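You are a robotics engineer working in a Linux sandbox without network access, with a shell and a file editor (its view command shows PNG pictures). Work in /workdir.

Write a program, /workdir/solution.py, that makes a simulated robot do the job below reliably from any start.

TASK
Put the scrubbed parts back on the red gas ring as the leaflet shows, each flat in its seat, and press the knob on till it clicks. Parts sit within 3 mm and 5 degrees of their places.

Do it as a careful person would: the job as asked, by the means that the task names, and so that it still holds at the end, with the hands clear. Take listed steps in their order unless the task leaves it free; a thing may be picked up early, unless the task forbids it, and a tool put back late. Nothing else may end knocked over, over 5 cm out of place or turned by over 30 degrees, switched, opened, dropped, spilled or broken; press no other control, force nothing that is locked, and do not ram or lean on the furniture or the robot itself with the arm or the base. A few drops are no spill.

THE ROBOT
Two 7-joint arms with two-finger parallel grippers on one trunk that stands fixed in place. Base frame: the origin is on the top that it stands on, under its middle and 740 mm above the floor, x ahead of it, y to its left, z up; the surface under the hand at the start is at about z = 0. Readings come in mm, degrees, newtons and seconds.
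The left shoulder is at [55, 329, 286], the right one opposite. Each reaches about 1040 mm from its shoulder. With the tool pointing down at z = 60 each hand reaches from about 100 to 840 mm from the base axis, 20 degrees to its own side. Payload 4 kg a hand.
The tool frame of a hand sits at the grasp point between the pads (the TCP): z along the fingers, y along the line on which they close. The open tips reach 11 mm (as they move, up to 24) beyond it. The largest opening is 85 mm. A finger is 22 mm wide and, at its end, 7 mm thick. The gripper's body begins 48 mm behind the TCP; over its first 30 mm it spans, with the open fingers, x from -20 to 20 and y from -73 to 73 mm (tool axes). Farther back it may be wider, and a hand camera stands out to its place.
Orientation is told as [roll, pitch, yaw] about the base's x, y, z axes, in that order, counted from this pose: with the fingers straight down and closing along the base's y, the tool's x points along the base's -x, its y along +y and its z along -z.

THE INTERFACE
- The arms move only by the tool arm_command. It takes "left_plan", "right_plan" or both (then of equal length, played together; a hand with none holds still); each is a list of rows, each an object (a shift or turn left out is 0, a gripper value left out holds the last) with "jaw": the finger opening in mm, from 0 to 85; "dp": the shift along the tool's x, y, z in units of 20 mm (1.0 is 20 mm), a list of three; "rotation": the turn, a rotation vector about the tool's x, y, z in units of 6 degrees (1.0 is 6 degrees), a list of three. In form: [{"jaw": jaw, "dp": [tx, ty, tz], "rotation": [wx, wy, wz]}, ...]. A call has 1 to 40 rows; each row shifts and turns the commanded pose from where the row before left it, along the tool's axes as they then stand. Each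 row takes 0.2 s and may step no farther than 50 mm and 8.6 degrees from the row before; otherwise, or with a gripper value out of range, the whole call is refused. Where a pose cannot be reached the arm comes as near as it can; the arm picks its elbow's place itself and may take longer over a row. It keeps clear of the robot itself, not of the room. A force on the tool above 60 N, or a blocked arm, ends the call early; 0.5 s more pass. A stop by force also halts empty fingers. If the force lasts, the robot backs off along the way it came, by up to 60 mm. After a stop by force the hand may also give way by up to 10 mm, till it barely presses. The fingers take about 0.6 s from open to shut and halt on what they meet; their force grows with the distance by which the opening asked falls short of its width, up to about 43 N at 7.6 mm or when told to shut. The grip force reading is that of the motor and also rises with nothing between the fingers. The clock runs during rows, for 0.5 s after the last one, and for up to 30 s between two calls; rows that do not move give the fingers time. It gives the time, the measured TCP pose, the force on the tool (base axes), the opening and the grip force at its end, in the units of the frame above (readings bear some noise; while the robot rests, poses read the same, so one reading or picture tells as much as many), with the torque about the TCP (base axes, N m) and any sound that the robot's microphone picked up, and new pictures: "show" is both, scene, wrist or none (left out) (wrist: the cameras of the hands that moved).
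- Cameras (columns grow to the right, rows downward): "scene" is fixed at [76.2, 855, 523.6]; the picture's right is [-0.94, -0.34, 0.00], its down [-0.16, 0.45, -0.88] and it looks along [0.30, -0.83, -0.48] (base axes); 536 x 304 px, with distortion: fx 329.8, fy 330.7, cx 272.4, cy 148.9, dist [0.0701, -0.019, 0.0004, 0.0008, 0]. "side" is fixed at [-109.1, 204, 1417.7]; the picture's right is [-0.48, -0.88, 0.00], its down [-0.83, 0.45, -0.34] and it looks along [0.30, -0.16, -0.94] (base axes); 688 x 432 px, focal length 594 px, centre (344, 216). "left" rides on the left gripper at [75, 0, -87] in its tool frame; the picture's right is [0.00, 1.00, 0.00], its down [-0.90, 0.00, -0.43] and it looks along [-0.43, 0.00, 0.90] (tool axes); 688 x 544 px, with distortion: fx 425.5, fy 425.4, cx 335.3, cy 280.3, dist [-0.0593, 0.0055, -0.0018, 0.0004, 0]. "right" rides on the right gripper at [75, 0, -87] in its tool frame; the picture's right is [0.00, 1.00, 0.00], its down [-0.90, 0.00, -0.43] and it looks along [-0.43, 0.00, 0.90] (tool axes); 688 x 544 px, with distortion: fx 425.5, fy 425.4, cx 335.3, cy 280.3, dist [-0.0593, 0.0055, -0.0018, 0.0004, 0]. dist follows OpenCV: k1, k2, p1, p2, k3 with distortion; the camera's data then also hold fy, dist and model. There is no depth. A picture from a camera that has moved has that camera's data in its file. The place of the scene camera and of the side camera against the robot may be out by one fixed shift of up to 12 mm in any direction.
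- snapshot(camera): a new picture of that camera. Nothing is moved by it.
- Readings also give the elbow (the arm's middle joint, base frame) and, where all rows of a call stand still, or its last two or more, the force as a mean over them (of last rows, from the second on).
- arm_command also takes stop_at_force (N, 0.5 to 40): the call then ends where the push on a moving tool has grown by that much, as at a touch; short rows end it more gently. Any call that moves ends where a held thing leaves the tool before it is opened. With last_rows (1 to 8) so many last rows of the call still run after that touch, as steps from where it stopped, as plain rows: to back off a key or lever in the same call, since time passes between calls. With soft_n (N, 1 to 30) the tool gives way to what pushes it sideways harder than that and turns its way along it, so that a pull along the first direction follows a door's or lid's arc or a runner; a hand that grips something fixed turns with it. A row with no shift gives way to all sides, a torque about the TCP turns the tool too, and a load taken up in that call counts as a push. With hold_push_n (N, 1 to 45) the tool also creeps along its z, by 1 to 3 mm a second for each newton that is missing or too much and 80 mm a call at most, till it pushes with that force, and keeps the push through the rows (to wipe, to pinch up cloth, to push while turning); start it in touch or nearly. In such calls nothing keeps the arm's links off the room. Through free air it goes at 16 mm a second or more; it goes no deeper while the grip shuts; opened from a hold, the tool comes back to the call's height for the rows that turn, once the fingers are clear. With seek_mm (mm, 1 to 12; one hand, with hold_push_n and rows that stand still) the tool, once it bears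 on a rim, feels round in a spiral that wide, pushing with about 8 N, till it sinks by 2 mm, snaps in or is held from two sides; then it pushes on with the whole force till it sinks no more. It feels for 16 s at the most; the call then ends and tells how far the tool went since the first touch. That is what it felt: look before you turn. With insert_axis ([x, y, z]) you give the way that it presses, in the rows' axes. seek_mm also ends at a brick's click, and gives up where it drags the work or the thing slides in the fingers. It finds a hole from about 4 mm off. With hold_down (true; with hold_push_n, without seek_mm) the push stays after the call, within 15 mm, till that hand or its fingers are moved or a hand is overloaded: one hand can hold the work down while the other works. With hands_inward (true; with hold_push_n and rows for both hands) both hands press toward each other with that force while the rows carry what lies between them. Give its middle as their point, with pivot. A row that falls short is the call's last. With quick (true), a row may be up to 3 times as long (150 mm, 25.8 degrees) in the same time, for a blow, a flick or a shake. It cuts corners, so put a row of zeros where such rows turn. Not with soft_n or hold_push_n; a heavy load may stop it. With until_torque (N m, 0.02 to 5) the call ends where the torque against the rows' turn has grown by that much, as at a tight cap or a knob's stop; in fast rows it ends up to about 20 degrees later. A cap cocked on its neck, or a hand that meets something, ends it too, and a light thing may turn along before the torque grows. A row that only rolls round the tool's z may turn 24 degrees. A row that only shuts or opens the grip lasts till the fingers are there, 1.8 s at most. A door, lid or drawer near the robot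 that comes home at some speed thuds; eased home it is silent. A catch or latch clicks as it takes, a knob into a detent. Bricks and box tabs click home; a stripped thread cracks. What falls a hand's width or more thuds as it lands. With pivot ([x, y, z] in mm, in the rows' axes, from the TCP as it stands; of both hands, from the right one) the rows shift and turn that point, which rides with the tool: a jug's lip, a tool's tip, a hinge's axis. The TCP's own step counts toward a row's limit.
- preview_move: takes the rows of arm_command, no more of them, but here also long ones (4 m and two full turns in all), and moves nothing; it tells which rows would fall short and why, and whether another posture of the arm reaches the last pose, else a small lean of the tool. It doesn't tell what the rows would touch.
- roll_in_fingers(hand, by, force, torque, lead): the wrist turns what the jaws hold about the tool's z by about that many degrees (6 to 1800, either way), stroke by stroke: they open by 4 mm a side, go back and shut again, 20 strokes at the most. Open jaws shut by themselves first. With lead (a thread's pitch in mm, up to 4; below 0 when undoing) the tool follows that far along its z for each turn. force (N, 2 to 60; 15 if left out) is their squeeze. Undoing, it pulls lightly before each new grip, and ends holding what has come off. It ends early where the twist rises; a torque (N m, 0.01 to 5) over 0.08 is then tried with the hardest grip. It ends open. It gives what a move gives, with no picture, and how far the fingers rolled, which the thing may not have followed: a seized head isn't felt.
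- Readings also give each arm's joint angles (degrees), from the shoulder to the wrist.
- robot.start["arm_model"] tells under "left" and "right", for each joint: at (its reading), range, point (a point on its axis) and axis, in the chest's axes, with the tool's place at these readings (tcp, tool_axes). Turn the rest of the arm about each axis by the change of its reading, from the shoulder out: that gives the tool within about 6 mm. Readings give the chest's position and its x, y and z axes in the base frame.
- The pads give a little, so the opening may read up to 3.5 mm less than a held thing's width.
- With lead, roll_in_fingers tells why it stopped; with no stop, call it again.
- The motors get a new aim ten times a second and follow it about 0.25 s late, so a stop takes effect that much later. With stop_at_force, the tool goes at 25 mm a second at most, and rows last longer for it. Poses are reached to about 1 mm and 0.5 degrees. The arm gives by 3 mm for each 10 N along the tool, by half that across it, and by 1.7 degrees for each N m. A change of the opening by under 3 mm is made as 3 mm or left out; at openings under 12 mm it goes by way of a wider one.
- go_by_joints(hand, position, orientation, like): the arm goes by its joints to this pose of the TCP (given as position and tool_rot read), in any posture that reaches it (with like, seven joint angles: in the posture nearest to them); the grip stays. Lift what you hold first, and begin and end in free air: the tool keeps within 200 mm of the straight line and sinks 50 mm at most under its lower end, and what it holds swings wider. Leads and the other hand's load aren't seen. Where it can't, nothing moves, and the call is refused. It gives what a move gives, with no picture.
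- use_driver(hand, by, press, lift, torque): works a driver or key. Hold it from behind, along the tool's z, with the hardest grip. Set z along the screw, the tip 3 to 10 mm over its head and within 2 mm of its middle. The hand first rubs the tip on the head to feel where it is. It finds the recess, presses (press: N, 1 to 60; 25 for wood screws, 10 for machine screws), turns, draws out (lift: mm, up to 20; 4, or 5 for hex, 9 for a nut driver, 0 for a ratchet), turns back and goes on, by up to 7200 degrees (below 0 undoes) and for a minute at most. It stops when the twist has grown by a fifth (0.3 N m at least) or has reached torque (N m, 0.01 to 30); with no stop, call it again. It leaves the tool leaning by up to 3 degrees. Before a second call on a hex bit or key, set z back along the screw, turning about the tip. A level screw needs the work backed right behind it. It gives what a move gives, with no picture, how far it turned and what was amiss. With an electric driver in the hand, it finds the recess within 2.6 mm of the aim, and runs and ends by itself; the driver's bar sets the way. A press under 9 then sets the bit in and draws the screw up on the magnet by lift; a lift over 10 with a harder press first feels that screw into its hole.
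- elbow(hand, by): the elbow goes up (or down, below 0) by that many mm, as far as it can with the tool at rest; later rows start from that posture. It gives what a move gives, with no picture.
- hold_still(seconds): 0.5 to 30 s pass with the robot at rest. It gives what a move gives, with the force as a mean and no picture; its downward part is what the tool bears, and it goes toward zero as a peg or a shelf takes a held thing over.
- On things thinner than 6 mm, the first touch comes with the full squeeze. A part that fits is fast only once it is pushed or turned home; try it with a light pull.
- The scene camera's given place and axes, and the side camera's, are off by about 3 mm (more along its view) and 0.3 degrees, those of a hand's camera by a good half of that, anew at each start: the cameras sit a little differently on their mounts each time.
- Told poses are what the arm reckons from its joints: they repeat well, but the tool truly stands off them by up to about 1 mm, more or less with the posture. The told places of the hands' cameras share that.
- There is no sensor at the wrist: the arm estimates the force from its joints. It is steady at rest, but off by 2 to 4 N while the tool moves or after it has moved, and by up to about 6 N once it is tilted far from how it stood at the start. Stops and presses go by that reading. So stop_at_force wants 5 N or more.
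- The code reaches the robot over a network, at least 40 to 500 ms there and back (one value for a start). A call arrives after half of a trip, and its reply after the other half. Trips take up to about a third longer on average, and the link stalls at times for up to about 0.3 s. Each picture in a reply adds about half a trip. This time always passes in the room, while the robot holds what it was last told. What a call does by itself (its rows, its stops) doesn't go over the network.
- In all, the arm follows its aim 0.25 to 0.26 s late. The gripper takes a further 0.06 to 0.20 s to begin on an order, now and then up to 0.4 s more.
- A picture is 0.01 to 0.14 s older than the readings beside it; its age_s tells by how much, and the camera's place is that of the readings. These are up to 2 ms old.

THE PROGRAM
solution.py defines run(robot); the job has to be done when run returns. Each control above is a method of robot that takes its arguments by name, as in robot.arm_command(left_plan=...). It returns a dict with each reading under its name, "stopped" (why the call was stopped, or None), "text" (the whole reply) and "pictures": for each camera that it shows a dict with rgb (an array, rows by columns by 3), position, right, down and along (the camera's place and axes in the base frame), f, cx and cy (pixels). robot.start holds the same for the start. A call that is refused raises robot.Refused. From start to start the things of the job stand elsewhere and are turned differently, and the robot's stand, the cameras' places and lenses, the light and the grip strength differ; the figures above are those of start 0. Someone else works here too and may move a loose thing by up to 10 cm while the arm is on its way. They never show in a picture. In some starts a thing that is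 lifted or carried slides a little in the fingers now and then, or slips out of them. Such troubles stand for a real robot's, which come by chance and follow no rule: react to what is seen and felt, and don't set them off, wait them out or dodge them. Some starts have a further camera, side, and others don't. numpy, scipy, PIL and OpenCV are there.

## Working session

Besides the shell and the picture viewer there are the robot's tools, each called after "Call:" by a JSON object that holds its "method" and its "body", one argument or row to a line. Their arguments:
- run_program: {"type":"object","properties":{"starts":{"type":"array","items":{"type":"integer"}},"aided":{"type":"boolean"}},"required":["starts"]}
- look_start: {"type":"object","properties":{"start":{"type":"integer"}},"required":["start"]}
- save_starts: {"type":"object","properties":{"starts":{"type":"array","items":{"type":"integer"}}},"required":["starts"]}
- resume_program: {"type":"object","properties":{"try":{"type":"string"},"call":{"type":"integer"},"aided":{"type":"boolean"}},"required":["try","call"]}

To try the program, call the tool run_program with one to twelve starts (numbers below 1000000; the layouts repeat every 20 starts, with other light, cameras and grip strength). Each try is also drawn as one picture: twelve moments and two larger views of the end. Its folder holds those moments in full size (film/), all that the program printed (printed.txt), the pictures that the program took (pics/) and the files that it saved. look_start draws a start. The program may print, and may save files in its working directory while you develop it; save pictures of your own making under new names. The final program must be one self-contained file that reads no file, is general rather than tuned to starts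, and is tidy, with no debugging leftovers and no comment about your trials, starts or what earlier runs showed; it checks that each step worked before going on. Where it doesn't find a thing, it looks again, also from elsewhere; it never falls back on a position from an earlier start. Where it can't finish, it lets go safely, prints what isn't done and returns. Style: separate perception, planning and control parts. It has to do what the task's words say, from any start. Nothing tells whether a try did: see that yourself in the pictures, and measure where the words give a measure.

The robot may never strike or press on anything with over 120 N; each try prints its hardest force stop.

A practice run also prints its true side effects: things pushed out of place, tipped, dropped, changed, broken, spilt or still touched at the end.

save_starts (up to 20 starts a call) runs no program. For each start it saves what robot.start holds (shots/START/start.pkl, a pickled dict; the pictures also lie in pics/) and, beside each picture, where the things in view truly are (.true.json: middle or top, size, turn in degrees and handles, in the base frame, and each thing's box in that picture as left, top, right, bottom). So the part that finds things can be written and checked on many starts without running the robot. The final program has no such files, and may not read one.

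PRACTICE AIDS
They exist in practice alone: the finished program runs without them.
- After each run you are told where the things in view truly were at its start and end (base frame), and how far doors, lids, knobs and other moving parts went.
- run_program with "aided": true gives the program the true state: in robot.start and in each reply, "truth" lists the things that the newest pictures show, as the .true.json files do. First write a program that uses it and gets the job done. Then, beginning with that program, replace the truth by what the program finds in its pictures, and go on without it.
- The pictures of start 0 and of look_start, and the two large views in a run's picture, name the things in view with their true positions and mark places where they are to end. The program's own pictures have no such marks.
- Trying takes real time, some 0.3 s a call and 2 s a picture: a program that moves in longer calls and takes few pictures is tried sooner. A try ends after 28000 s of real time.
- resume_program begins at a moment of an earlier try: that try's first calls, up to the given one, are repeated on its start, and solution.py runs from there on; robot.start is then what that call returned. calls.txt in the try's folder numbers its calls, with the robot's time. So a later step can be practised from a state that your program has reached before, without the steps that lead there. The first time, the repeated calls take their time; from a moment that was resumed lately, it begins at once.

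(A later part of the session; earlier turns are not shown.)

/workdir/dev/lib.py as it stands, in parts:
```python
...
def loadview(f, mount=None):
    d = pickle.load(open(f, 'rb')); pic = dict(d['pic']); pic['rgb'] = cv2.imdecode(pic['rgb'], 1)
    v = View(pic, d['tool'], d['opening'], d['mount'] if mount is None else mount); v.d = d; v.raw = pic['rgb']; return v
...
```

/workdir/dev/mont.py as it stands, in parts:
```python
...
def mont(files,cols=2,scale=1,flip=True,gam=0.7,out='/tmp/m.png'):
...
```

```bash
cd /workdir; ls runs; grep -h -B3 -A0 "SETBACK" runs/008_start*/log.txt | cut -c1-330 | head -80; grep -h "PRESSED" -B1 runs/008_start*/log.txt | cut -c1-400
```

```text
002_start0
003_start0
004_start1
005_start0
005_start12
005_start18
005_start9
006_start0
006_start12
006_start9
007_start1
008_start0
008_start2
008_start3
008_start4
008_start5
008_start6
008_start7
008_start8
  [l t=110.2 [263.5, 255.8, 54.7] [-0.3, 10.0, 24.6] err [-0.1, 0.0, 0.2, -0.1, -0.0, -0.5] F [0.7, 2.4, 0.9] jaw 30.0 J [7, 26, -5, 140, -10, 22, 153]   ]
  [l t=111.8 [263.0, 254.0, 155.1] [-0.3, 9.8, 24.6] err [-121.7, 237.6, -0.7, 0.1, -0.3, 0.1] F [0.2, 1.9, -0.4] jaw 0.0 J [9, 8, -2, 133, -8, 48, 149] stopped in row 6 (left hand): the held thing left the tool; the commanded pose is now the measured one  ]
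  [view 24 left t=111.8 cpu=21]
SETBACK it slipped out time: 111.8
--
  [l t=89.8 [353.1, 422.0, 32.6] [-0.3, -0.1, 56.0] err [0.4, 0.2, 0.3, -0.1, -0.2, -0.0] F [0.2, -0.6, 2.4] jaw 7.6 J [-14, 31, 5, 133, -11, 16, 152]   ]
  [l t=91.0 [353.0, 421.8, 109.0] [-0.3, -0.2, 56.0] err [24.8, 275.3, -24.3, 0.1, 0.0, -4.9] F [1.5, -1.3, 2.7] jaw 0.0 J [-10, 19, 9, 129, -6, 32, 148] stopped in row 4 (left hand): the held thing left the tool; the commanded pose is now the measured one  ]
  [view 18 left t=91.0 cpu=20]
SETBACK it slipped out time: 91.0
--
  [l t=77.8 [397.6, 335.2, 32.4] [-0.6, 0.0, 39.9] err [0.2, 0.0, 0.2, -0.2, -0.2, 0.2] F [0.4, -0.4, 0.7] jaw 7.9 J [-2, 33, -1, 127, 0, 19, 142]   ]
  [l t=80.0 [380.0, 273.2, 134.0] [-0.2, -0.2, 39.3] err [54.0, 186.9, 0.7, 0.4, -0.1, 0.9] F [1.6, -0.2, 1.3] jaw 0.0 J [9, 17, -2, 124, 1, 39, 130] stopped in row 8 (left hand): the held thing left the tool; the commanded pose is now the measured one  ]
  [view 18 left t=80.0 cpu=19]
SETBACK it slipped out time: 80.0
--
  [view 35 right t=144.4 cpu=23]
    fit large crown 0.0 235 [ 245.52 -230.37    3.62] yaw 2.09 tilt 0.20 [ 0.58 -1.57 -0.27  0.17  0.19  0.  ]
    fit large crown 0.79 168 [ 271.03 -243.16    4.03] yaw -1.58 tilt 0.07 [-1.92 -2.37  0.03 -0.07 -0.01 -0.  ]
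SETBACK it has been moved time: 144.4
--
  LOWERED [ 2.31  2.73  4.93  0.43 -0.65  0.1 ]
  [r t=188.0 [398.4, 60.6, 135.9] [0.9, 9.9, -26.0] err [1.3, 1.7, 2.3, 0.5, -0.4, 0.2] F [2.6, 5.1, 8.4] jaw 6.8 J [30, 41, -22, 84, 6, 59, 103]   ]
  [view 47 right t=188.0 cpu=27]
SETBACK it slipped out time: 188.0
--
  [r t=173.9 [298.8, -381.6, 34.4] [0.0, 10.0, -87.4] err [-0.1, 0.0, 2.1, 0.1, -0.2, -0.0] F [0.9, 0.2, 6.6] jaw 17.2 J [-21, 30, 3, 140, -38, 17, 154]   ]
  [r t=175.0 [299.2, -381.0, 87.6] [0.0, 9.8, -87.4] err [-125.5, -383.5, -70.4, -0.3, 0.0, 8.6] F [0.3, -0.7, -1.6] jaw 0.0 J [-13, 20, 13, 138, -26, 30, 142] stopped in row 3 (right hand): the held thing left the tool; the commanded pose is now the measured one  ]
  [view 36 right t=175.0 cpu=23]
SETBACK it slipped out time: 175.0
--
  [l t=308.5 [316.3, 385.4, 35.3] [-0.3, 0.0, 98.5] err [0.0, 0.1, -0.1, 0.0, 0.0, 0.0] F [-1.6, -0.3, -2.8] jaw 9.2 J [-6, 29, 8, 141, -22, 11, 117]   ]
  [l t=310.1 [316.6, 384.9, 135.7] [-0.5, 0.1, 98.5] err [-117.3, 370.7, -58.6, -0.0, -0.2, 4.8] F [-0.2, -0.4, -2.8] jaw 0.0 J [9, 10, 25, 134, -8, 36, 103] stopped in row 5 (left hand): the held thing left the tool; the commanded pose is now the measured one  ]
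  [view 66 left t=310.1 cpu=29]
SETBACK it slipped out time: 310.1
--
  [view 17 left t=87.5 cpu=19]
    fit drip dish 0.09 184 [425.01 273.37   3.62] yaw -3.98 tilt 0.23 [-0.01  1.33  0.05  0.09  0.26 -0.  ]
    fit drip dish 0.76 148 [396.02 263.76   4.03] yaw 2.61 tilt 0.17 [-1.   -0.27  0.03 -0.1   0.14 -0.  ]
SETBACK it has been moved time: 87.5
  [l t=329.1 [250.8, 2.7, 85.8] [-0.2, 0.2, 40.1] err [-0.3, 0.5, 19.0, -0.3, -0.1, -0.2] F [0.5, 1.6, 1.6] jaw 36.0 J [33, 35, -38, 116, 33, 40, 48] stopped in row 10 (left hand): the force on the tool changed by as much as was asked; the commanded pose now lies on the row's line, as far along as t ['heard: snap'] ]
  PRESSED snap ['stopped', 'text', 'time', 'chest position', 'chest axes', 'heard', 'truth', 'pictures']
--
  [l t=319.5 [269.0, 104.7, 85.3] [-0.1, -0.1, 146.6] err [0.9, -0.4, 17.1, -0.2, 0.0, 0.1] F [2.0, -0.7, 2.8] jaw 36.0 J [34, 24, -17, 129, 15, 28, -29] stopped in row 10 (left hand): the force on the tool changed by as much as was asked; the commanded pose now lies on the row's line, as far along as t ['heard: snap'] ]
  PRESSED snap ['stopped', 'text', 'time', 'chest position', 'chest axes', 'heard', 'truth', 'pictures']
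--
  [l t=308.8 [229.1, 23.1, 87.3] [0.5, -0.6, 33.7] err [-0.2, 0.5, 19.3, 0.2, -0.1, -0.1] F [0.5, 1.1, -3.3] jaw 35.9 J [33, 32, -39, 121, 34, 39, 51] stopped in row 9 (left hand): the force on the tool changed by as much as was asked; the commanded pose now lies on the row's line, as far along as th ['heard: snap'] ]
  PRESSED snap ['stopped', 'text', 'time', 'chest position', 'chest axes', 'heard', 'truth', 'pictures']
--
  [l t=372.1 [255.4, 13.3, 85.1] [0.0, -0.7, 33.6] err [-0.3, 0.0, 16.8, 0.1, -0.1, -0.2] F [0.1, -0.6, -1.1] jaw 36.0 J [42, 31, -23, 118, 21, 36, 67] stopped in row 11 (left hand): the force on the tool changed by as much as was asked; the commanded pose now lies on the row's line, as far along as t ['heard: snap'] ]
  PRESSED snap ['stopped', 'text', 'time', 'chest position', 'chest axes', 'heard', 'truth', 'pictures']
--
  [l t=303.5 [243.3, 4.9, 85.2] [-0.3, 0.5, 37.5] err [-0.7, 0.5, 18.7, 0.2, -0.3, 0.2] F [1.4, 1.3, 1.9] jaw 35.5 J [33, 34, -38, 117, 32, 39, 51] stopped in row 9 (left hand): the force on the tool changed by as much as was asked; the commanded pose now lies on the row's line, as far along as th ['heard: snap'] ]
  PRESSED snap ['stopped', 'text', 'time', 'chest position', 'chest axes', 'heard', 'truth', 'pictures']
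--
  [l t=310.2 [259.4, 119.8, 85.4] [-0.1, 0.3, 142.4] err [0.8, -0.5, 16.7, -0.3, 0.1, 0.1] F [-0.3, -0.1, -1.2] jaw 36.1 J [41, 22, -7, 133, 6, 26, -16] stopped in row 11 (left hand): the force on the tool changed by as much as was asked; the commanded pose now lies on the row's line, as far along as t ['heard: snap'] ]
  PRESSED snap ['stopped', 'text', 'time', 'chest position', 'chest axes', 'heard', 'truth', 'pictures']
--
  [l t=334.5 [252.6, 3.4, 84.9] [-0.1, -0.1, 37.6] err [-0.1, -0.3, 17.3, 0.2, 0.1, -0.1] F [0.8, -0.3, 0.8] jaw 36.0 J [36, 33, -33, 116, 29, 38, 55] stopped in row 11 (left hand): the force on the tool changed by as much as was asked; the commanded pose now lies on the row's line, as far along as t ['heard: snap'] ]
  PRESSED snap ['stopped', 'text', 'time', 'chest position', 'chest axes', 'heard', 'truth', 'pictures']
```

```bash
cd /workdir; for s in 0 2 3 4 5 6 7 8; do echo "--- $s"; grep -E "=====|LOWERED|RELEASED|SETBACK" runs/008_start$s/log.txt | cut -c1-150; done
```

```text
--- 0
===== drip dish left [434.73 295.12   4.17] yaw 4.96 tilt 0.10 tool yaw 40 lean 0 opening 19.5 seat yaw 0.0
  LOWERED [-0.17 -0.59  0.1  -0.34  0.04  0.06]
  RELEASED 0.65 0.76 [-0.14 -0.47 -0.05 -0.05  0.   -0.01]
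===== burner base left [259.52 254.88   4.39] yaw 4.96 tilt 0.11 tool yaw 25 lean 10 opening 41.0 seat yaw 0.0
SETBACK it slipped out time: 111.8
===== burner base left [258.4  255.4    4.57] yaw 4.96 tilt 0.08 tool yaw 25 lean 10 opening 41.0 seat yaw 0.0
  LOWERED [ 0.04 -0.38 -0.07 -0.46  0.14 -0.  ]
  RELEASED 0.65 0.73 [ 0.18 -0.37  0.16 -0.1   0.04  0.09]
===== large crown right [ 269.17 -283.62    3.55] yaw 13.95 tilt 0.37 tool yaw -11 lean 5 opening 27.0 seat yaw 0.0
  LOWERED [ 0.02 -0.03  0.01  0.13  0.23  0.01]
  RELEASED 0.49 0.58 [ 0.28 -0.22 -0.07  0.24  0.05 -0.04]
===== cover ring right [ 299.39 -405.01    3.59] yaw 13.95 tilt 0.30 tool yaw -96 lean 0 opening 30.0 seat yaw 0.0
  LOWERED [-0.07  0.55 -0.1   0.02  0.16 -0.22]
  RELEASED 0.57 0.68 [-0.65  0.44 -0.43  0.12  0.2  -0.17]
===== small crown left [470.82 421.38   4.48] yaw 4.96 tilt 0.11 tool yaw 50 lean 0 opening 45.0 seat yaw 0.0
  LOWERED [ 0.42 -0.98  0.34  0.04 -0.13 -0.28]
  RELEASED 0.66 0.75 [ 0.67 -0.79  0.34  0.57 -0.36 -0.25]
===== burner cap left [406.33 416.34   3.88] yaw 4.96 tilt 0.06 tool yaw 50 lean 0 opening 50.0 seat yaw 0.0
  LOWERED [ 0.65 -0.53  0.2  -0.2   0.03 -0.1 ]
  RELEASED 0.7 0.72 [ 0.77 -0.76  0.41 -0.03 -0.04 -0.06]
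===== pan support right [ 457.   -303.92    3.55] yaw 13.98 tilt 0.10 tool yaw -76 lean 0 opening 18.5 seat yaw 0.0
  LOWERED [ 0.2   0.18 -0.1  -0.05 -0.   -0.05]
  RELEASED 0.75 0.51 [ 0.01  0.22 -0.01 -0.04 -0.05  0.1 ]
===== pot trivet left [264.35 373.78   4.24] yaw 4.95 tilt 0.16 tool yaw 100 lean 0 opening 20.0 seat yaw 0.0
  LOWERED [ 0.    0.1  -0.18 -0.22  0.35  0.31]
  RELEASED 0.79 0.78 [-0.04 -0.07 -0.06  0.18  0.04  0.19]
===== control knob left [349.45 411.11   4.38] yaw 4.96 tilt 0.06 tool yaw 40 lean 0 opening 47.0 seat yaw 0.0
  LOWERED [ 0.35 -0.44  1.09 -0.01 -0.06 -0.12]
  RELEASED 0.72 0.78 [ 0.31 -0.22  0.33 -0.28 -0.05 -0.03]
--- 2
===== drip dish left [419.03 377.37   4.24] yaw -3.71 tilt 0.05 tool yaw 56 lean 0 opening 19.5 seat yaw 0.0
SETBACK it slipped out time: 91.0
===== drip dish left [414.16 378.57   4.51] yaw -3.71 tilt 0.19 tool yaw 56 lean 0 opening 19.5 seat yaw 0.0
  LOWERED [-0.2   0.06  0.3  -0.32 -0.05 -0.09]
  RELEASED 0.6 0.83 [-0.15  0.45 -0.23  0.06 -0.04 -0.1 ]
===== burner base left [239.67 363.94   4.64] yaw -3.71 tilt 0.36 tool yaw 51 lean 15 opening 41.0 seat yaw 0.0
  LOWERED [ 0.24  0.36  0.02  0.06 -0.13 -0.36]
  RELEASED 0.72 0.72 [ 0.31  0.36  0.07  0.08 -0.02 -0.36]
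===== large crown right [ 234.82 -185.8     3.64] yaw 14.33 tilt 0.20 tool yaw -86 lean 0 opening 27.0 seat yaw 0.0
  LOWERED [ 0.23  0.37 -0.25  0.15  0.12  0.01]
  RELEASED 0.82 0.75 [ 0.05  0.37 -0.07 -0.12  0.11  0.07]
===== cover ring right [ 265.73 -306.95    3.77] yaw 14.33 tilt 0.12 tool yaw -61 lean 5 opening 30.0 seat yaw 0.0
  LOWERED [ 0.65  0.03 -0.12  0.11  0.14  0.1 ]
  RELEASED 0.72 0.76 [ 0.58 -0.04 -0.05  0.04  0.09  0.06]
===== small crown left [473.88 496.84   4.01] yaw -3.71 tilt 0.09 tool yaw 66 lean 0 opening 45.0 seat yaw 0.0
  LOWERED [-0.27 -0.07  0.63 -0.12  0.45  0.12]
  RELEASED 0.7 0.77 [ 0.18  0.45  0.37  0.74 -0.32  0.2 ]
===== burner cap left [409.21 501.48   3.66] yaw -3.71 tilt 0.06 tool yaw 116 lean 0 opening 50.0 seat yaw 0.0
  LOWERED [ 0.24  0.71 -0.27  0.36 -0.72  0.13]
  RELEASED 0.6 0.7 [ 0.14  1.16 -1.24 -0.34 -0.8   0.21]
===== pan support right [ 422.49 -204.9     3.87] yaw 14.35 tilt 0.06 tool yaw -76 lean 0 opening 18.5 seat yaw 0.0
  LOWERED [ 0.37  0.05  0.07 -0.01  0.02 -0.2 ]
  RELEASED 0.82 0.79 [ 0.32  0.01  0.15 -0.03  0.32 -0.29]
===== pot trivet left [262.43 480.74   4.36] yaw -3.69 tilt 0.12 tool yaw 76 lean 0 opening 20.0 seat yaw 0.0
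  LOWERED [-0.14 -0.17 -0.29  0.08  0.14  0.43]
  RELEASED 0.78 0.72 [-0.29 -0.36  0.13  0.05 -0.18  0.37]
===== control knob left [352.26 504.92   4.14] yaw -3.71 tilt 0.07 tool yaw 141 lean 0 opening 47.0 seat yaw 0.0
  LOWERED [-0.28  0.04  1.42  0.09 -0.27  0.45]
  RELEASED 0.84 0.81 [ 0.14 -0.12  0.55  0.05  0.14  0.02]
--- 3
===== drip dish left [428.81 279.2    3.98] yaw 1.41 tilt 0.09 tool yaw 36 lean 0 opening 19.5 seat yaw 0.0
  LOWERED [ 0.83  0.17  0.06 -0.02  0.1   0.31]
  RELEASED 0.68 0.75 [ 1.02  0.12 -0.01 -0.02  0.04  0.31]
===== burner base left [251.33 249.78   4.31] yaw 1.41 tilt 0.09 tool yaw 21 lean 10 opening 41.0 seat yaw 0.0
  LOWERED [-0.49 -0.53 -0.03  0.05 -0.03  0.31]
  RELEASED 0.68 0.69 [-0.47 -0.52 -0.11  0.03 -0.03  0.32]
===== large crown right [ 246.93 -261.42    3.51] yaw 11.42 tilt 0.16 tool yaw -14 lean 10 opening 27.0 seat yaw 0.0
  LOWERED [-0.41 -0.25 -0.02 -0.18 -0.04 -0.02]
  RELEASED 0.68 0.72 [-0.36 -0.17  0.03  0.17  0.06 -0.04]
===== cover ring right [ 271.82 -383.84    3.82] yaw 11.42 tilt 0.21 tool yaw -89 lean 0 opening 30.0 seat yaw 0.0
  LOWERED [-0.07  0.04 -0.13  0.2   0.05 -0.09]
  RELEASED 0.73 0.79 [-0.17  0.09 -0.16 -0.05  0.28 -0.12]
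===== small crown left [472.79 403.27   3.81] yaw 1.41 tilt 0.06 tool yaw 46 lean 0 opening 45.0 seat yaw 0.0
  LOWERED [-0.14 -0.21  0.28  0.19 -0.1   0.  ]
  RELEASED 0.68 0.72 [-0.   -0.07  0.33  0.32 -0.3   0.02]
===== burner cap left [408.   402.03   3.39] yaw 1.41 tilt 0.05 tool yaw 46 lean 0 opening 50.0 seat yaw 0.0
  LOWERED [ 0.01  0.23  0.23 -0.27  0.11 -0.  ]
  RELEASED 0.66 0.71 [ 0.11 -0.01  0.47 -0.12  0.21  0.03]
===== pan support right [ 433.33 -289.94    3.64] yaw 11.47 tilt 0.05 tool yaw -79 lean 0 opening 18.5 seat yaw 0.0
  LOWERED [ 0.19 -0.07 -0.03 -0.04 -0.01 -0.27]
  RELEASED 0.81 0.83 [-0.2  -0.43  0.01 -0.06  0.18 -0.18]
===== pot trivet left [263.42 368.24   4.32] yaw 1.45 tilt 0.07 tool yaw 96 lean 0 opening 20.0 seat yaw 0.0
  LOWERED [ 0.12 -0.45 -0.29  0.05  0.21  0.09]
  RELEASED 0.8 0.71 [ 0.23 -0.52 -0.21  0.01  0.2   0.13]
===== control knob left [350.81 400.25   4.09] yaw 1.41 tilt 0.09 tool yaw 36 lean 0 opening 47.0 seat yaw 0.0
  LOWERED [ 0.88  0.22 10.56  0.25  0.35 -0.24]
  LOWERED [ 0.5  -0.35  1.33  0.35  0.45 -0.13]
  RELEASED 0.77 0.78 [ 0.43 -0.13 -0.07 -0.23 -0.17 -0.  ]
--- 4
===== drip dish left [449.13 274.95   3.96] yaw -0.05 tilt 0.30 tool yaw 40 lean 0 opening 19.5 seat yaw 0.0
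SETBACK it slipped out time: 80.0
===== drip dish left [433.84 269.13   4.21] yaw -0.05 tilt 0.18 tool yaw 40 lean 0 opening 19.5 seat yaw 0.0
  LOWERED [-0.01 -0.7   0.13 -0.28 -0.   -0.14]
  RELEASED 0.71 0.8 [-0.08 -0.57 -0.02  0.01  0.05 -0.19]
===== burner base left [270.78 250.11   3.46] yaw -0.05 tilt 0.16 tool yaw 20 lean 5 opening 41.0 seat yaw 0.0
  LOWERED [ 0.88 -0.1   0.17 -0.09  0.05  0.39]
  RELEASED 0.71 0.77 [ 0.87  0.01 -0.27 -0.13 -0.16  0.38]
===== large crown right [ 244.19 -228.78    3.48] yaw 2.09 tilt 0.29 tool yaw 2 lean 5 opening 27.0 seat yaw 0.0
SETBACK it has been moved time: 144.4
===== large crown right [ 271.03 -243.16    4.03] yaw 2.09 tilt 0.07 tool yaw -13 lean 0 opening 27.0 seat yaw 29.999999999999996
  LOWERED [ 0.67  0.64 -0.08 -0.15  0.01  0.22]
  RELEASED 0.71 0.75 [0.76 0.55 0.05 0.08 0.23 0.13]
===== cover ring right [ 248.86 -353.87    3.81] yaw 2.09 tilt 0.08 tool yaw -23 lean 10 opening 30.0 seat yaw 0.0
  LOWERED [ 2.31  2.73  4.93  0.43 -0.65  0.1 ]
SETBACK it slipped out time: 188.0
--- 5
===== drip dish left [438.32 296.14   4.15] yaw 3.82 tilt 0.12 tool yaw 44 lean 0 opening 19.5 seat yaw 0.0
  LOWERED [ 0.   -0.23  0.35 -0.38 -0.   -0.11]
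  RELEASED 0.64 0.71 [ 0.02 -0.1  -0.14  0.   -0.   -0.14]
===== burner base left [262.36 259.41   4.61] yaw 3.82 tilt 0.24 tool yaw 24 lean 10 opening 41.0 seat yaw 0.0
  LOWERED [-0.16 -0.3   0.22 -0.06 -0.08  0.2 ]
  RELEASED 0.66 0.69 [-0.03 -0.26  0.25  0.01 -0.05  0.29]
===== large crown right [ 241.64 -254.61    4.21] yaw 7.40 tilt 0.34 tool yaw -18 lean 10 opening 27.0 seat yaw 0.0
  LOWERED [ 0.13  0.17  0.28  0.05  0.28 -0.06]
  RELEASED 0.73 0.75 [-0.37 -0.55  0.16  0.1   0.19 -0.03]
===== cover ring right [ 257.71 -378.72    3.8 ] yaw 7.40 tilt 0.16 tool yaw -88 lean 10 opening 30.0 seat yaw 0.0
SETBACK it slipped out time: 175.0
===== cover ring right [ 267.37 -378.12    4.13] yaw 7.40 tilt 0.03 tool yaw -58 lean 15 opening 30.0 seat yaw 0.0
  LOWERED [-0.47 -0.68 -0.04 -0.39  0.    0.09]
  RELEASED 0.65 0.8 [-0.59 -0.96 -0.12 -0.18  0.01  0.06]
===== small crown left [477.06 421.64   4.28] yaw 3.82 tilt 0.03 tool yaw 49 lean 0 opening 45.0 seat yaw 0.0
  LOWERED [ 0.09 -0.38  0.31  0.13 -0.16  0.13]
  RELEASED 0.6 0.73 [ 0.52 -0.21  0.19  0.5  -0.24  0.16]
===== burner cap left [412.44 417.91   3.71] yaw 3.82 tilt 0.08 tool yaw 49 lean 0 opening 50.0 seat yaw 0.0
  LOWERED [-0.06 -0.45 -0.01  0.03 -0.02  0.02]
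  RELEASED 0.58 0.74 [ 0.19 -0.7   0.29  0.22 -0.14  0.07]
===== pan support right [ 425.73 -296.23    4.28] yaw 7.41 tilt 0.08 tool yaw -83 lean 0 opening 18.5 seat yaw 0.0
  LOWERED [ 0.46 -0.2  -0.07 -0.04  0.02  0.02]
  RELEASED 0.83 0.79 [ 0.47 -0.19 -0.   -0.07  0.08 -0.01]
===== pot trivet left [269.57 378.27   4.18] yaw 3.75 tilt 0.13 tool yaw 99 lean 0 opening 20.0 seat yaw 0.0
SETBACK it slipped out time: 310.1
===== pot trivet left [281.48 379.23   4.05] yaw 1.85 tilt 0.11 tool yaw 82 lean 0 opening 20.0 seat yaw 0.0
  LOWERED [-0.12  0.48  0.38 -0.64  0.42  1.05]
  RELEASED 0.76 0.72 [0.19 0.23 0.25 0.04 0.06 1.12]
===== control knob left [355.46 413.88   4.21] yaw 3.82 tilt 0.03 tool yaw 39 lean 0 opening 47.0 seat yaw 0.0
  LOWERED [ 0.72  0.1   1.27 -0.06 -0.14 -0.08]
  RELEASED 0.74 0.77 [-0.65 -0.06  0.37 -0.2  -0.06  0.05]
--- 6
===== drip dish left [422.24 282.74   4.24] yaw -1.20 tilt 0.18 tool yaw 39 lean 0 opening 19.5 seat yaw 0.0
  LOWERED [-0.4  -0.21  0.12 -0.15  0.06  0.  ]
  RELEASED 0.68 0.82 [-0.47 -0.08 -0.04 -0.14  0.02 -0.04]
===== burner base left [243.8  261.53   4.42] yaw -1.20 tilt 0.09 tool yaw 24 lean 15 opening 41.0 seat yaw 0.0
  LOWERED [ 0.41 -0.86  0.04  0.06 -0.03  0.16]
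  RELEASED 0.8 0.79 [ 0.4  -0.69  0.15 -0.06  0.21  0.19]
===== large crown right [ 264.48 -289.86    3.73] yaw 9.37 tilt 0.22 tool yaw -16 lean 5 opening 27.0 seat yaw 0.0
  LOWERED [-0.23  0.12  0.07 -0.04  0.21 -0.25]
  RELEASED 0.65 0.66 [-0.17  0.12 -0.06  0.2   0.03 -0.28]
===== cover ring right [ 284.86 -413.13    3.63] yaw 9.37 tilt 0.27 tool yaw -96 lean 0 opening 30.0 seat yaw 0.0
  LOWERED [-0.02 -0.06 -0.08  0.09  0.3  -0.09]
  RELEASED 0.69 0.72 [ 0.17  0.24 -0.25  0.06  0.41 -0.14]
===== small crown left [471.82 404.6    3.92] yaw -1.20 tilt 0.08 tool yaw 49 lean 0 opening 45.0 seat yaw 0.0
  LOWERED [ 0.4  -0.38  0.35  0.01 -0.21 -0.13]
  RELEASED 0.75 0.79 [ 0.64 -0.19  0.36  0.49 -0.5  -0.11]
===== burner cap left [406.96 406.26   3.61] yaw -1.20 tilt 0.04 tool yaw 49 lean 0 opening 50.0 seat yaw 0.0
  LOWERED [ 0.72  0.24  0.07 -0.15  0.03  0.18]
  RELEASED 0.73 0.78 [ 0.71 -0.07  0.35  0.09 -0.06  0.19]
===== pan support right [ 449.91 -325.08    3.84] yaw 9.40 tilt 0.11 tool yaw -81 lean 0 opening 18.5 seat yaw 0.0
  LOWERED [ 0.02  0.77 -0.08 -0.03 -0.12  0.11]
  RELEASED 0.82 0.64 [-0.02  0.6  -0.09 -0.03 -0.2   0.1 ]
===== pot trivet left [261.22 379.13   3.96] yaw -1.14 tilt 0.18 tool yaw 94 lean 0 opening 20.0 seat yaw 0.0
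  LOWERED [ 0.1   0.77 -0.19  0.12  0.16 -0.38]
  RELEASED 0.82 0.77 [-0.09  0.95  0.12  0.01  0.05 -0.12]
===== control knob left [349.88 407.19   3.99] yaw -1.20 tilt 0.08 tool yaw 34 lean 0 opening 47.0 seat yaw 0.0
  LOWERED [ 0.41 -0.41  1.44 -0.6  -0.19 -0.12]
  RELEASED 0.78 0.8 [ 0.13 -0.16  0.72 -0.4   0.24 -0.08]
--- 7
===== drip dish left [431.47 372.72   4.13] yaw 0.68 tilt 0.15 tool yaw 56 lean 0 opening 19.5 seat yaw 0.0
  LOWERED [ 0.34  0.08  0.21 -0.17 -0.    0.15]
  RELEASED 0.68 0.86 [ 0.44  0.18 -0.09 -0.03 -0.03  0.15]
===== burner base left [253.61 345.6    3.72] yaw 0.68 tilt 0.19 tool yaw 46 lean 15 opening 41.0 seat yaw 0.0
  LOWERED [ 0.45 -0.01  0.05 -0.08 -0.11  0.26]
  RELEASED 0.78 0.76 [ 0.48  0.01  0.01 -0.05 -0.01  0.3 ]
===== large crown right [ 255.76 -178.81    3.42] yaw 14.38 tilt 0.23 tool yaw 9 lean 0 opening 27.0 seat yaw 0.0
  LOWERED [ 0.72  1.25 -0.09 -0.22 -0.14 -0.06]
  RELEASED 0.66 0.71 [ 0.96  1.43 -0.07 -0.01  0.12 -0.02]
===== cover ring right [ 286.86 -299.89    3.77] yaw 14.38 tilt 0.23 tool yaw -81 lean 0 opening 30.0 seat yaw 0.0
  LOWERED [0.34 1.27 0.25 0.31 0.4  0.11]
  RELEASED 0.68 0.74 [ 0.47  1.23 -0.27  0.05  0.26  0.21]
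===== small crown left [477.01 496.01   4.54] yaw 0.68 tilt 0.12 tool yaw 66 lean 0 opening 45.0 seat yaw 0.0
  LOWERED [-0.13 -0.11  0.56  0.15  0.06  0.  ]
  RELEASED 0.76 0.78 [ 0.44 -0.03  0.38  0.42 -0.38  0.09]
===== burner cap left [412.18 495.66   3.96] yaw 0.68 tilt 0.01 tool yaw 61 lean 0 opening 50.0 seat yaw 0.0
  LOWERED [ 0.49 -0.45  0.32  0.01 -0.08  0.39]
  RELEASED 0.75 0.77 [ 0.95 -0.41  0.17  0.1  -0.34  0.48]
===== pan support right [ 443.57 -197.7     4.02] yaw 14.40 tilt 0.08 tool yaw -76 lean 0 opening 18.5 seat yaw 0.0
  LOWERED [-0.51  0.52  0.01 -0.12  0.02  0.06]
  RELEASED 0.8 0.74 [-0.2   0.6   0.04 -0.    0.12  0.13]
===== pot trivet left [267.29 463.92   3.59] yaw 0.68 tilt 0.15 tool yaw 81 lean 0 opening 20.0 seat yaw 0.0
  LOWERED [-0.09  0.09 -0.15  0.09  0.05  0.15]
  RELEASED 0.84 0.78 [ 0.16 -0.13  0.05  0.1  -0.12  0.21]
===== control knob left [355.11 494.72   4.25] yaw 0.68 tilt 0.08 tool yaw 146 lean 0 opening 47.0 seat yaw 0.0
  LOWERED [-0.75  0.35  1.    0.13 -0.67  0.17]
  RELEASED 0.84 0.85 [ 0.19 -0.29  0.68 -0.15 -0.12  0.12]
--- 8
===== drip dish left [424.92 271.73   3.84] yaw -3.98 tilt 0.16 tool yaw 36 lean 0 opening 19.5 seat yaw 0.0
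SETBACK it has been moved time: 87.5
===== drip dish left [396.02 263.76   4.03] yaw -3.98 tilt 0.17 tool yaw 36 lean 0 opening 19.5 seat yaw 0.0
  LOWERED [-0.54 -0.21  0.16 -0.21  0.09  0.18]
  RELEASED 0.74 0.83 [-0.59 -0.16 -0.05 -0.06  0.01  0.14]
===== burner base left [245.63 259.14   4.3 ] yaw -3.98 tilt 0.16 tool yaw 26 lean 15 opening 41.0 seat yaw 0.0
  LOWERED [ 0.37 -0.67  0.07  0.04 -0.12  0.08]
  RELEASED 0.79 0.8 [ 0.46 -0.64  0.13 -0.05  0.15  0.12]
===== large crown right [ 253.98 -273.56    3.1 ] yaw 9.70 tilt 0.32 tool yaw -25 lean 5 opening 27.0 seat yaw 29.999999999999996
  LOWERED [ 0.44  0.63  0.22 -0.21  0.23  0.12]
  RELEASED 0.66 0.74 [ 0.61  0.95 -0.01  0.07 -0.01  0.23]
===== cover ring right [ 275.17 -396.93    3.47] yaw 9.70 tilt 0.17 tool yaw -100 lean 0 opening 30.0 seat yaw 0.0
  LOWERED [ 0.53  0.5  -0.4  -0.07  0.   -0.09]
  RELEASED 0.73 0.74 [ 0.62  0.58 -0.3   0.13  0.31 -0.12]
===== small crown left [480.31 390.81   3.86] yaw -3.98 tilt 0.10 tool yaw 46 lean 0 opening 45.0 seat yaw 0.0
  LOWERED [-0.28 -0.36  0.48 -0.1  -0.15 -0.19]
  RELEASED 0.72 0.79 [ 0.15 -0.09  0.38  0.3  -0.6  -0.12]
===== burner cap left [415.64 395.74   3.67] yaw -3.98 tilt 0.03 tool yaw 46 lean 0 opening 50.0 seat yaw 0.0
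  LOWERED [ 0.29 -0.87  0.1   0.08 -0.18 -0.11]
  RELEASED 0.72 0.79 [ 0.38 -0.96  0.53  0.02  0.12 -0.06]
===== pan support right [ 439.69 -307.67    3.73] yaw 9.76 tilt 0.15 tool yaw -80 lean 0 opening 18.5 seat yaw 0.0
  LOWERED [ 0.53  0.39 -0.08 -0.05 -0.17  0.05]
  RELEASED 0.83 0.69 [ 0.32 -0.13  0.   -0.11 -0.08  0.05]
===== pot trivet left [268.82 375.83   4.08] yaw -3.92 tilt 0.12 tool yaw 91 lean 0 opening 20.0 seat yaw 0.0
  LOWERED [ 0.49 -0.36 -0.14 -0.1   0.02 -0.1 ]
  RELEASED 0.84 0.77 [ 0.96 -0.59 -0.07 -0.01  0.25  0.  ]
===== control knob left [358.78 399.45   4.14] yaw -3.98 tilt 0.07 tool yaw 31 lean 0 opening 47.0 seat yaw 0.0
  LOWERED [ 0.3  -0.79 10.95  0.3  -0.11  0.29]
  LOWERED [ 0.15  0.14  1.18 -0.42  0.07 -0.14]
  RELEASED 0.8 0.83 [ 0.11 -0.27  0.81 -0.37  0.19 -0.01]
```

```bash
cd /workdir; grep -n "===== cover" runs/008_start4/log.txt; sed -n '/===== cover/,$p' runs/008_start4/log.txt | cut -c1-330 | grep -v "^\(left\|right\)_" | head -70
```

```text
203:===== cover ring right [ 248.86 -353.87    3.81] yaw 2.09 tilt 0.08 tool yaw -23 lean 10 opening 30.0 seat yaw 0.0
===== cover ring right [ 248.86 -353.87    3.81] yaw 2.09 tilt 0.08 tool yaw -23 lean 10 opening 30.0 seat yaw 0.0
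  [r t=171.9 [268.2, -319.5, 128.2] [0.2, 9.8, -22.8] err [0.1, -0.4, -1.8, 0.2, -0.3, 0.1] F [-0.1, -0.4, 0.5] jaw 29.5 J [-12, 12, -11, 135, -2, 42, 160]   ]
  [view 42 right t=171.9 cpu=26]
    fit cover ring 0.85 196 [ 249.27 -353.72    3.7 ] yaw 2.09 tilt 0.05 [ 0.41  0.15 -0.11  0.08 -0.08  0.  ]
  [r t=173.7 [268.8, -318.9, 51.7] [0.1, 9.9, -22.9] err [0.3, 0.1, 0.3, 0.0, -0.1, -0.0] F [0.1, 1.0, -0.1] jaw 29.5 J [-12, 27, -13, 140, 5, 22, 153]   ]
  [view 43 right t=173.7 cpu=26]
    fit cover ring 0.73 166 [ 249.   -353.81    3.97] yaw 2.09 tilt 0.22 [-0.27 -0.09  0.27  0.2  -0.01 -0.  ]
  [r t=175.8 [268.3, -319.6, 31.6] [0.1, 9.9, -22.8] err [0.1, -0.4, 0.3, -0.2, -0.1, 0.1] F [-1.2, -0.8, 0.6] jaw 29.5 J [-11, 31, -11, 141, 6, 17, 152]   ]
  [r t=177.2 [268.3, -319.5, 30.7] [0.2, 9.9, -22.8] err [0.0, 0.1, -0.9, 0.1, -0.0, -0.0] F [-0.8, 0.4, 1.2] jaw 18.8 J [-11, 32, -11, 141, 7, 17, 152]   ]
  [r t=182.4 [399.4, 57.6, 154.3] [-0.1, 9.8, -26.6] err [1.7, 0.1, -0.3, -0.1, -0.0, -0.1] F [-0.5, -0.5, -1.0] jaw 18.8 J [30, 40, -22, 82, 5, 63, 103]   ]
  [view 44 right t=182.4 cpu=26]
  sight 0.7 [ 0.3  -0.5   0.33 -0.1   0.06  0.  ] ring 0.77 [-0.65  0.98  0.43  0.18 -0.01  0.11] off [ 2.66 -0.93 28.67 -0.39  0.03 -0.18]
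  [r t=183.9 [396.9, 58.9, 133.4] [0.3, 10.4, -26.5] err [-0.1, 0.1, 0.5, 0.2, 0.4, -0.1] F [-0.4, -0.8, -0.5] jaw 18.8 J [30, 42, -22, 83, 5, 60, 103]   ]
  [view 45 right t=183.9 cpu=26]
  sight 0.73 [ 0.2  -0.08 -0.28 -0.26 -0.1  -0.  ] ring 0.81 [-0.15  0.77  0.29  0.03 -0.05  0.16] off [-0.27  0.35  7.4   0.12  0.35 -0.21]
  [r t=185.9 [398.7, 60.5, 132.2] [1.3, 9.8, -26.4] err [1.4, 1.6, 7.7, 0.7, -0.6, -0.3] F [0.9, 0.4, 4.3] jaw 14.4 J [30, 41, -22, 84, 6, 58, 103] stopped in row 5 (right hand): the force on the tool changed by as much as was asked; the commanded pose now lies on the row's line, as far along as t  ]
  [r t=186.7 [398.7, 61.2, 132.0] [0.9, 9.6, -26.1] err [0.0, 0.7, -0.2, -0.4, -0.0, 0.4] F [1.1, 1.3, 5.2] jaw 14.4 J [31, 42, -22, 84, 6, 59, 103]   ]
  [view 46 right t=186.7 cpu=26]
  sight 0.29 [ 0.79  0.72 -0.06 -1.98  0.53  0.  ] ring 0.81 [-0.39  0.52  0.91 -0.08 -0.02  0.15] off [ 3.09  3.47  4.87 -1.56 -0.16  0.12]
  LOWERED [ 2.31  2.73  4.93  0.43 -0.65  0.1 ]
  [r t=188.0 [398.4, 60.6, 135.9] [0.9, 9.9, -26.0] err [1.3, 1.7, 2.3, 0.5, -0.4, 0.2] F [2.6, 5.1, 8.4] jaw 6.8 J [30, 41, -22, 84, 6, 59, 103]   ]
  [view 47 right t=188.0 cpu=27]
SETBACK it slipped out time: 188.0
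right joints allow a turn about the tool's z of: [330.0, -110.0]
chest position: [0.0, 0.1, 285.6]
chest axes: [[1.0, 0.0, 0.0001], [0.0, 1.0, 0.0], [-0.0001, 0.0, 1.0]]
  [r t=190.1 [398.5, 60.6, 135.8] [1.0, 9.9, -26.0] err [0.1, 0.0, -0.1, 0.1, -0.0, -0.0] F [-0.2, -0.2, 1.1] jaw 30.0 J [30, 41, -22, 84, 6, 59, 103]   ]
  [r t=191.3 [398.6, 60.9, 135.9] [1.0, 9.9, -26.0] err [0.1, 0.3, 0.1, 0.0, 0.0, 0.0] F [-0.1, 0.2, 1.3] jaw 85.2 J [30, 41, -22, 84, 6, 59, 103]   ]
  [view 48 right t=191.3 cpu=27]
  [r t=193.2 [393.5, 9.1, 224.2] [-1.3, 10.2, -40.4] err [-1.9, -3.1, -5.0, -0.8, 1.0, -0.2] F [-0.8, -0.3, -0.2] jaw 85.2 J [26, 31, -22, 84, 1, 69, 95]   ]
  [view 49 right t=193.2 cpu=27]
  [r t=196.0 [374.0, 5.1, 229.4] [-0.1, 9.8, -100.1] err [0.2, 0.8, 0.2, -0.2, 0.1, -0.1] F [-0.6, -0.3, 0.7] jaw 85.2 J [36, 20, -9, 99, -4, 54, 38]   ]
  [view 50 right t=196.0 cpu=27]
  [r t=199.5 [416.2, -312.9, 248.2] [0.3, 9.9, -74.9] err [0.7, -0.6, -0.6, -0.0, -0.3, 0.0] F [-0.8, 0.1, -0.2] jaw 85.2 J [-5, 12, 1, 105, -10, 66, 115]   ]
  [view 51 right t=199.5 cpu=27]
  [r t=201.6 [311.5, -311.8, 249.4] [0.1, 10.0, -104.8] err [-0.2, 0.5, 0.6, -0.0, -0.1, 0.2] F [-0.4, -0.4, 0.7] jaw 85.2 J [-5, -5, 3, 124, -11, 60, 89]   ]
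  [view 52 right t=201.6 cpu=27]
survey {'pan support': '[ 423.65 -287.28    4.18] yaw 2.13 tilt 0.07', 'control knob': '[374.15 398.09   3.71] yaw -0.05 tilt 0.11', 'pot trivet': '[285.84 368.27   3.35] yaw 0.05 tilt 0.17', 'burner cap': '[431.37 398.41   3.33] yaw -0.05 tilt 0.02', 'small crown': '[496.29 398.08   3.68] yaw -0.05 tilt 0.05'}
  [r t=205.4 [329.8, -500.3, 230.1] [-0.3, 0.1, -80.1] err [-0.2, -0.3, 0.1, 0.0, 0.3, -0.1] F [-0.6, -0.7, 0.0] jaw 85.2 J [-18, 7, 16, 115, -2, 59, 135]   ]
  [l t=207.6 [415.4, 360.1, 248.3] [0.1, 9.8, 75.0] err [-0.1, -0.5, -0.5, 0.2, 0.0, -0.0] F [0.4, -0.8, 0.3] jaw 85.2 J [1, 13, 16, 104, -13, 69, 126]   ]
  [view 53 left t=207.6 cpu=29]
  [l t=209.6 [311.6, 360.3, 248.8] [-0.1, 10.2, 105.0] err [-0.1, -0.3, -0.0, -0.2, -0.1, 0.0] F [0.8, -1.5, 0.7] jaw 85.2 J [0, -4, 19, 123, -10, 62, 98]   ]
  [view 54 left t=209.6 cpu=29]
    fit cover ring 0.36 350 [294.4  363.08   2.26] yaw -1.58 tilt 0.18 [-0.69  0.93 -1.74 -0.1  -0.14 -0.  ]
survey {'pan support': '[ 423.65 -287.28    4.18] yaw 2.13 tilt 0.07', 'control knob': '[374.15 398.09   3.71] yaw -0.05 tilt 0.11', 'pot trivet': '[285.84 368.27   3.35] yaw 0.05 tilt 0.17', 'burner cap': '[431.37 398.41   3.33] yaw -0.05 tilt 0.02', 'small crown': '[496.29 398.08   3.68] yaw -0.05 tilt 0.05'}
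  [l t=213.0 [330.1, 501.4, 230.0] [0.3, 0.2, 80.1] err [0.1, 1.4, 0.0, -0.1, 0.3, 0.1] F [0.0, 0.2, 0.1] jaw 85.2 J [-9, 7, 26, 115, -4, 59, 137]   ]
```

```bash
cd /workdir; cat dev/mont.py; ls runs/008_start4 | head -80; ls runs/008_start4/pics | head; cat runs/008_start4/printed.txt
```

```text
import sys,cv2,pickle,numpy as np
def load(f):
    if f.endswith('.pkl'): return pickle.load(open(f,'rb'))['pic']['rgb'][:,:,::-1].copy()
    return cv2.imread(f)
def mont(files,cols=2,scale=1,flip=True,gam=0.7,out='/tmp/m.png'):
    ims=[]
    for f in files:
        im=load(f) if isinstance(f,str) else f
        if flip: im=im[::-1,::-1]
        im=((im/255.)**gam*255).astype(np.uint8)
        ims.append(cv2.resize(im,None,fx=scale,fy=scale,interpolation=cv2.INTER_CUBIC if scale>=1 else cv2.INTER_AREA))
    h=max(i.shape[0] for i in ims); w=max(i.shape[1] for i in ims)
    ims=[cv2.copyMakeBorder(i,0,h-i.shape[0],0,w-i.shape[1],cv2.BORDER_CONSTANT) for i in ims]
    while len(ims)%cols: ims.append(np.zeros_like(ims[0]))
    cv2.imwrite(out,np.vstack([np.hstack(ims[i:i+cols]) for i in range(0,len(ims),cols)]))
if __name__=='__main__':
    mont(sys.argv[3:],int(sys.argv[1]),float(sys.argv[2]))
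calls.txt
film
film.png
log.txt
pics
printed.txt
solution.py
v001.pkl
v002.pkl
v003.pkl
v004.pkl
v005.pkl
v006.pkl
v007.pkl
v008.pkl
v009.pkl
v010.pkl
v011.pkl
v012.pkl
v013.pkl
v014.pkl
v015.pkl
v016.pkl
v017.pkl
v018.pkl
v019.pkl
v020.pkl
v021.pkl
v022.pkl
v023.pkl
v024.pkl
v025.pkl
v026.pkl
v027.pkl
v028.pkl
v029.pkl
v030.pkl
v031.pkl
v032.pkl
v033.pkl
v034.pkl
v035.pkl
v036.pkl
v037.pkl
v038.pkl
v039.pkl
v040.pkl
v041.pkl
v042.pkl
v043.pkl
v044.pkl
v045.pkl
v046.pkl
v047.pkl
v048.pkl
v049.pkl
v050.pkl
v051.pkl
v052.pkl
v053.pkl
v054.pkl
000_left.json
000_left.png
000_right.json
000_right.png
000_scene.json
000_scene.png
000_side.json
000_side.png
007_right.json
007_right.png
drip dish: it slipped out
large crown: it has been moved
cover ring: it slipped out
the cover ring wasn't found
```

```bash
cd /workdir/dev; cat > t14.py <<'E'
from lib import *
ims=[]
for n in (44,45,46,47,48,50):
    v=loadview(f'../runs/008_start4/v{n:03d}.pkl'); ims.append(v.raw[:,:,::-1].copy())
    for t in (v.d['truth']['things'] if isinstance(v.d['truth'],dict) else v.d['truth']):
        if t['name'] in('cover ring','large crown'): print(n,t)
mont(ims,3,0.9)
E
python3 t14.py
```

```text
44 {'name': 'large crown', 'centre': [377.0, 26.0, 94.0], 'size': [94.0, 94.0, 18.0], 'yaw': -62.0, 'tilt': 0, 'foot_top_z': [85.0, 103.0]}
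44 {'name': 'cover ring', 'centre': [378.0, 24.0, 133.0], 'size': [98.0, 98.0, 10.0], 'yaw': -91.0, 'tilt': 0, 'foot_top_z': [127.0, 138.0]}
45 {'name': 'large crown', 'centre': [377.0, 26.0, 94.0], 'size': [94.0, 94.0, 18.0], 'yaw': -62.0, 'tilt': 0, 'foot_top_z': [85.0, 103.0]}
45 {'name': 'cover ring', 'centre': [376.0, 25.0, 112.0], 'size': [98.0, 98.0, 10.0], 'yaw': -91.0, 'tilt': 0, 'foot_top_z': [106.0, 117.0]}
46 {'name': 'large crown', 'centre': [376.0, 26.0, 95.0], 'size': [94.0, 94.0, 18.0], 'yaw': -62.0, 'tilt': 3, 'foot_top_z': [83.0, 107.0]}
46 {'name': 'cover ring', 'centre': [381.0, 31.0, 121.0], 'size': [98.0, 98.0, 10.0], 'yaw': -87.0, 'tilt': 24, 'foot_top_z': [90.0, 153.0]}
47 {'name': 'large crown', 'centre': [375.0, 23.0, 94.0], 'size': [94.0, 94.0, 18.0], 'yaw': -62.0, 'tilt': 0, 'foot_top_z': [85.0, 103.0]}
47 {'name': 'cover ring', 'centre': [386.0, 41.0, 136.0], 'size': [98.0, 98.0, 10.0], 'yaw': -77.0, 'tilt': 50, 'foot_top_z': [82.0, 191.0]}
48 {'name': 'large crown', 'centre': [375.0, 23.0, 94.0], 'size': [94.0, 94.0, 18.0], 'yaw': -62.0, 'tilt': 0, 'foot_top_z': [85.0, 103.0]}
48 {'name': 'cover ring', 'centre': [398.0, 52.0, 100.0], 'size': [98.0, 98.0, 10.0], 'yaw': -93.0, 'tilt': 25, 'foot_top_z': [67.0, 133.0]}
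50 {'name': 'large crown', 'centre': [375.0, 23.0, 94.0], 'size': [94.0, 94.0, 18.0], 'yaw': -62.0, 'tilt': 0, 'foot_top_z': [85.0, 103.0]}
50 {'name': 'cover ring', 'centre': [400.0, 53.0, 97.0], 'size': [98.0, 98.0, 10.0], 'yaw': -90.0, 'tilt': 37, 'foot_top_z': [52.0, 141.0]}
```

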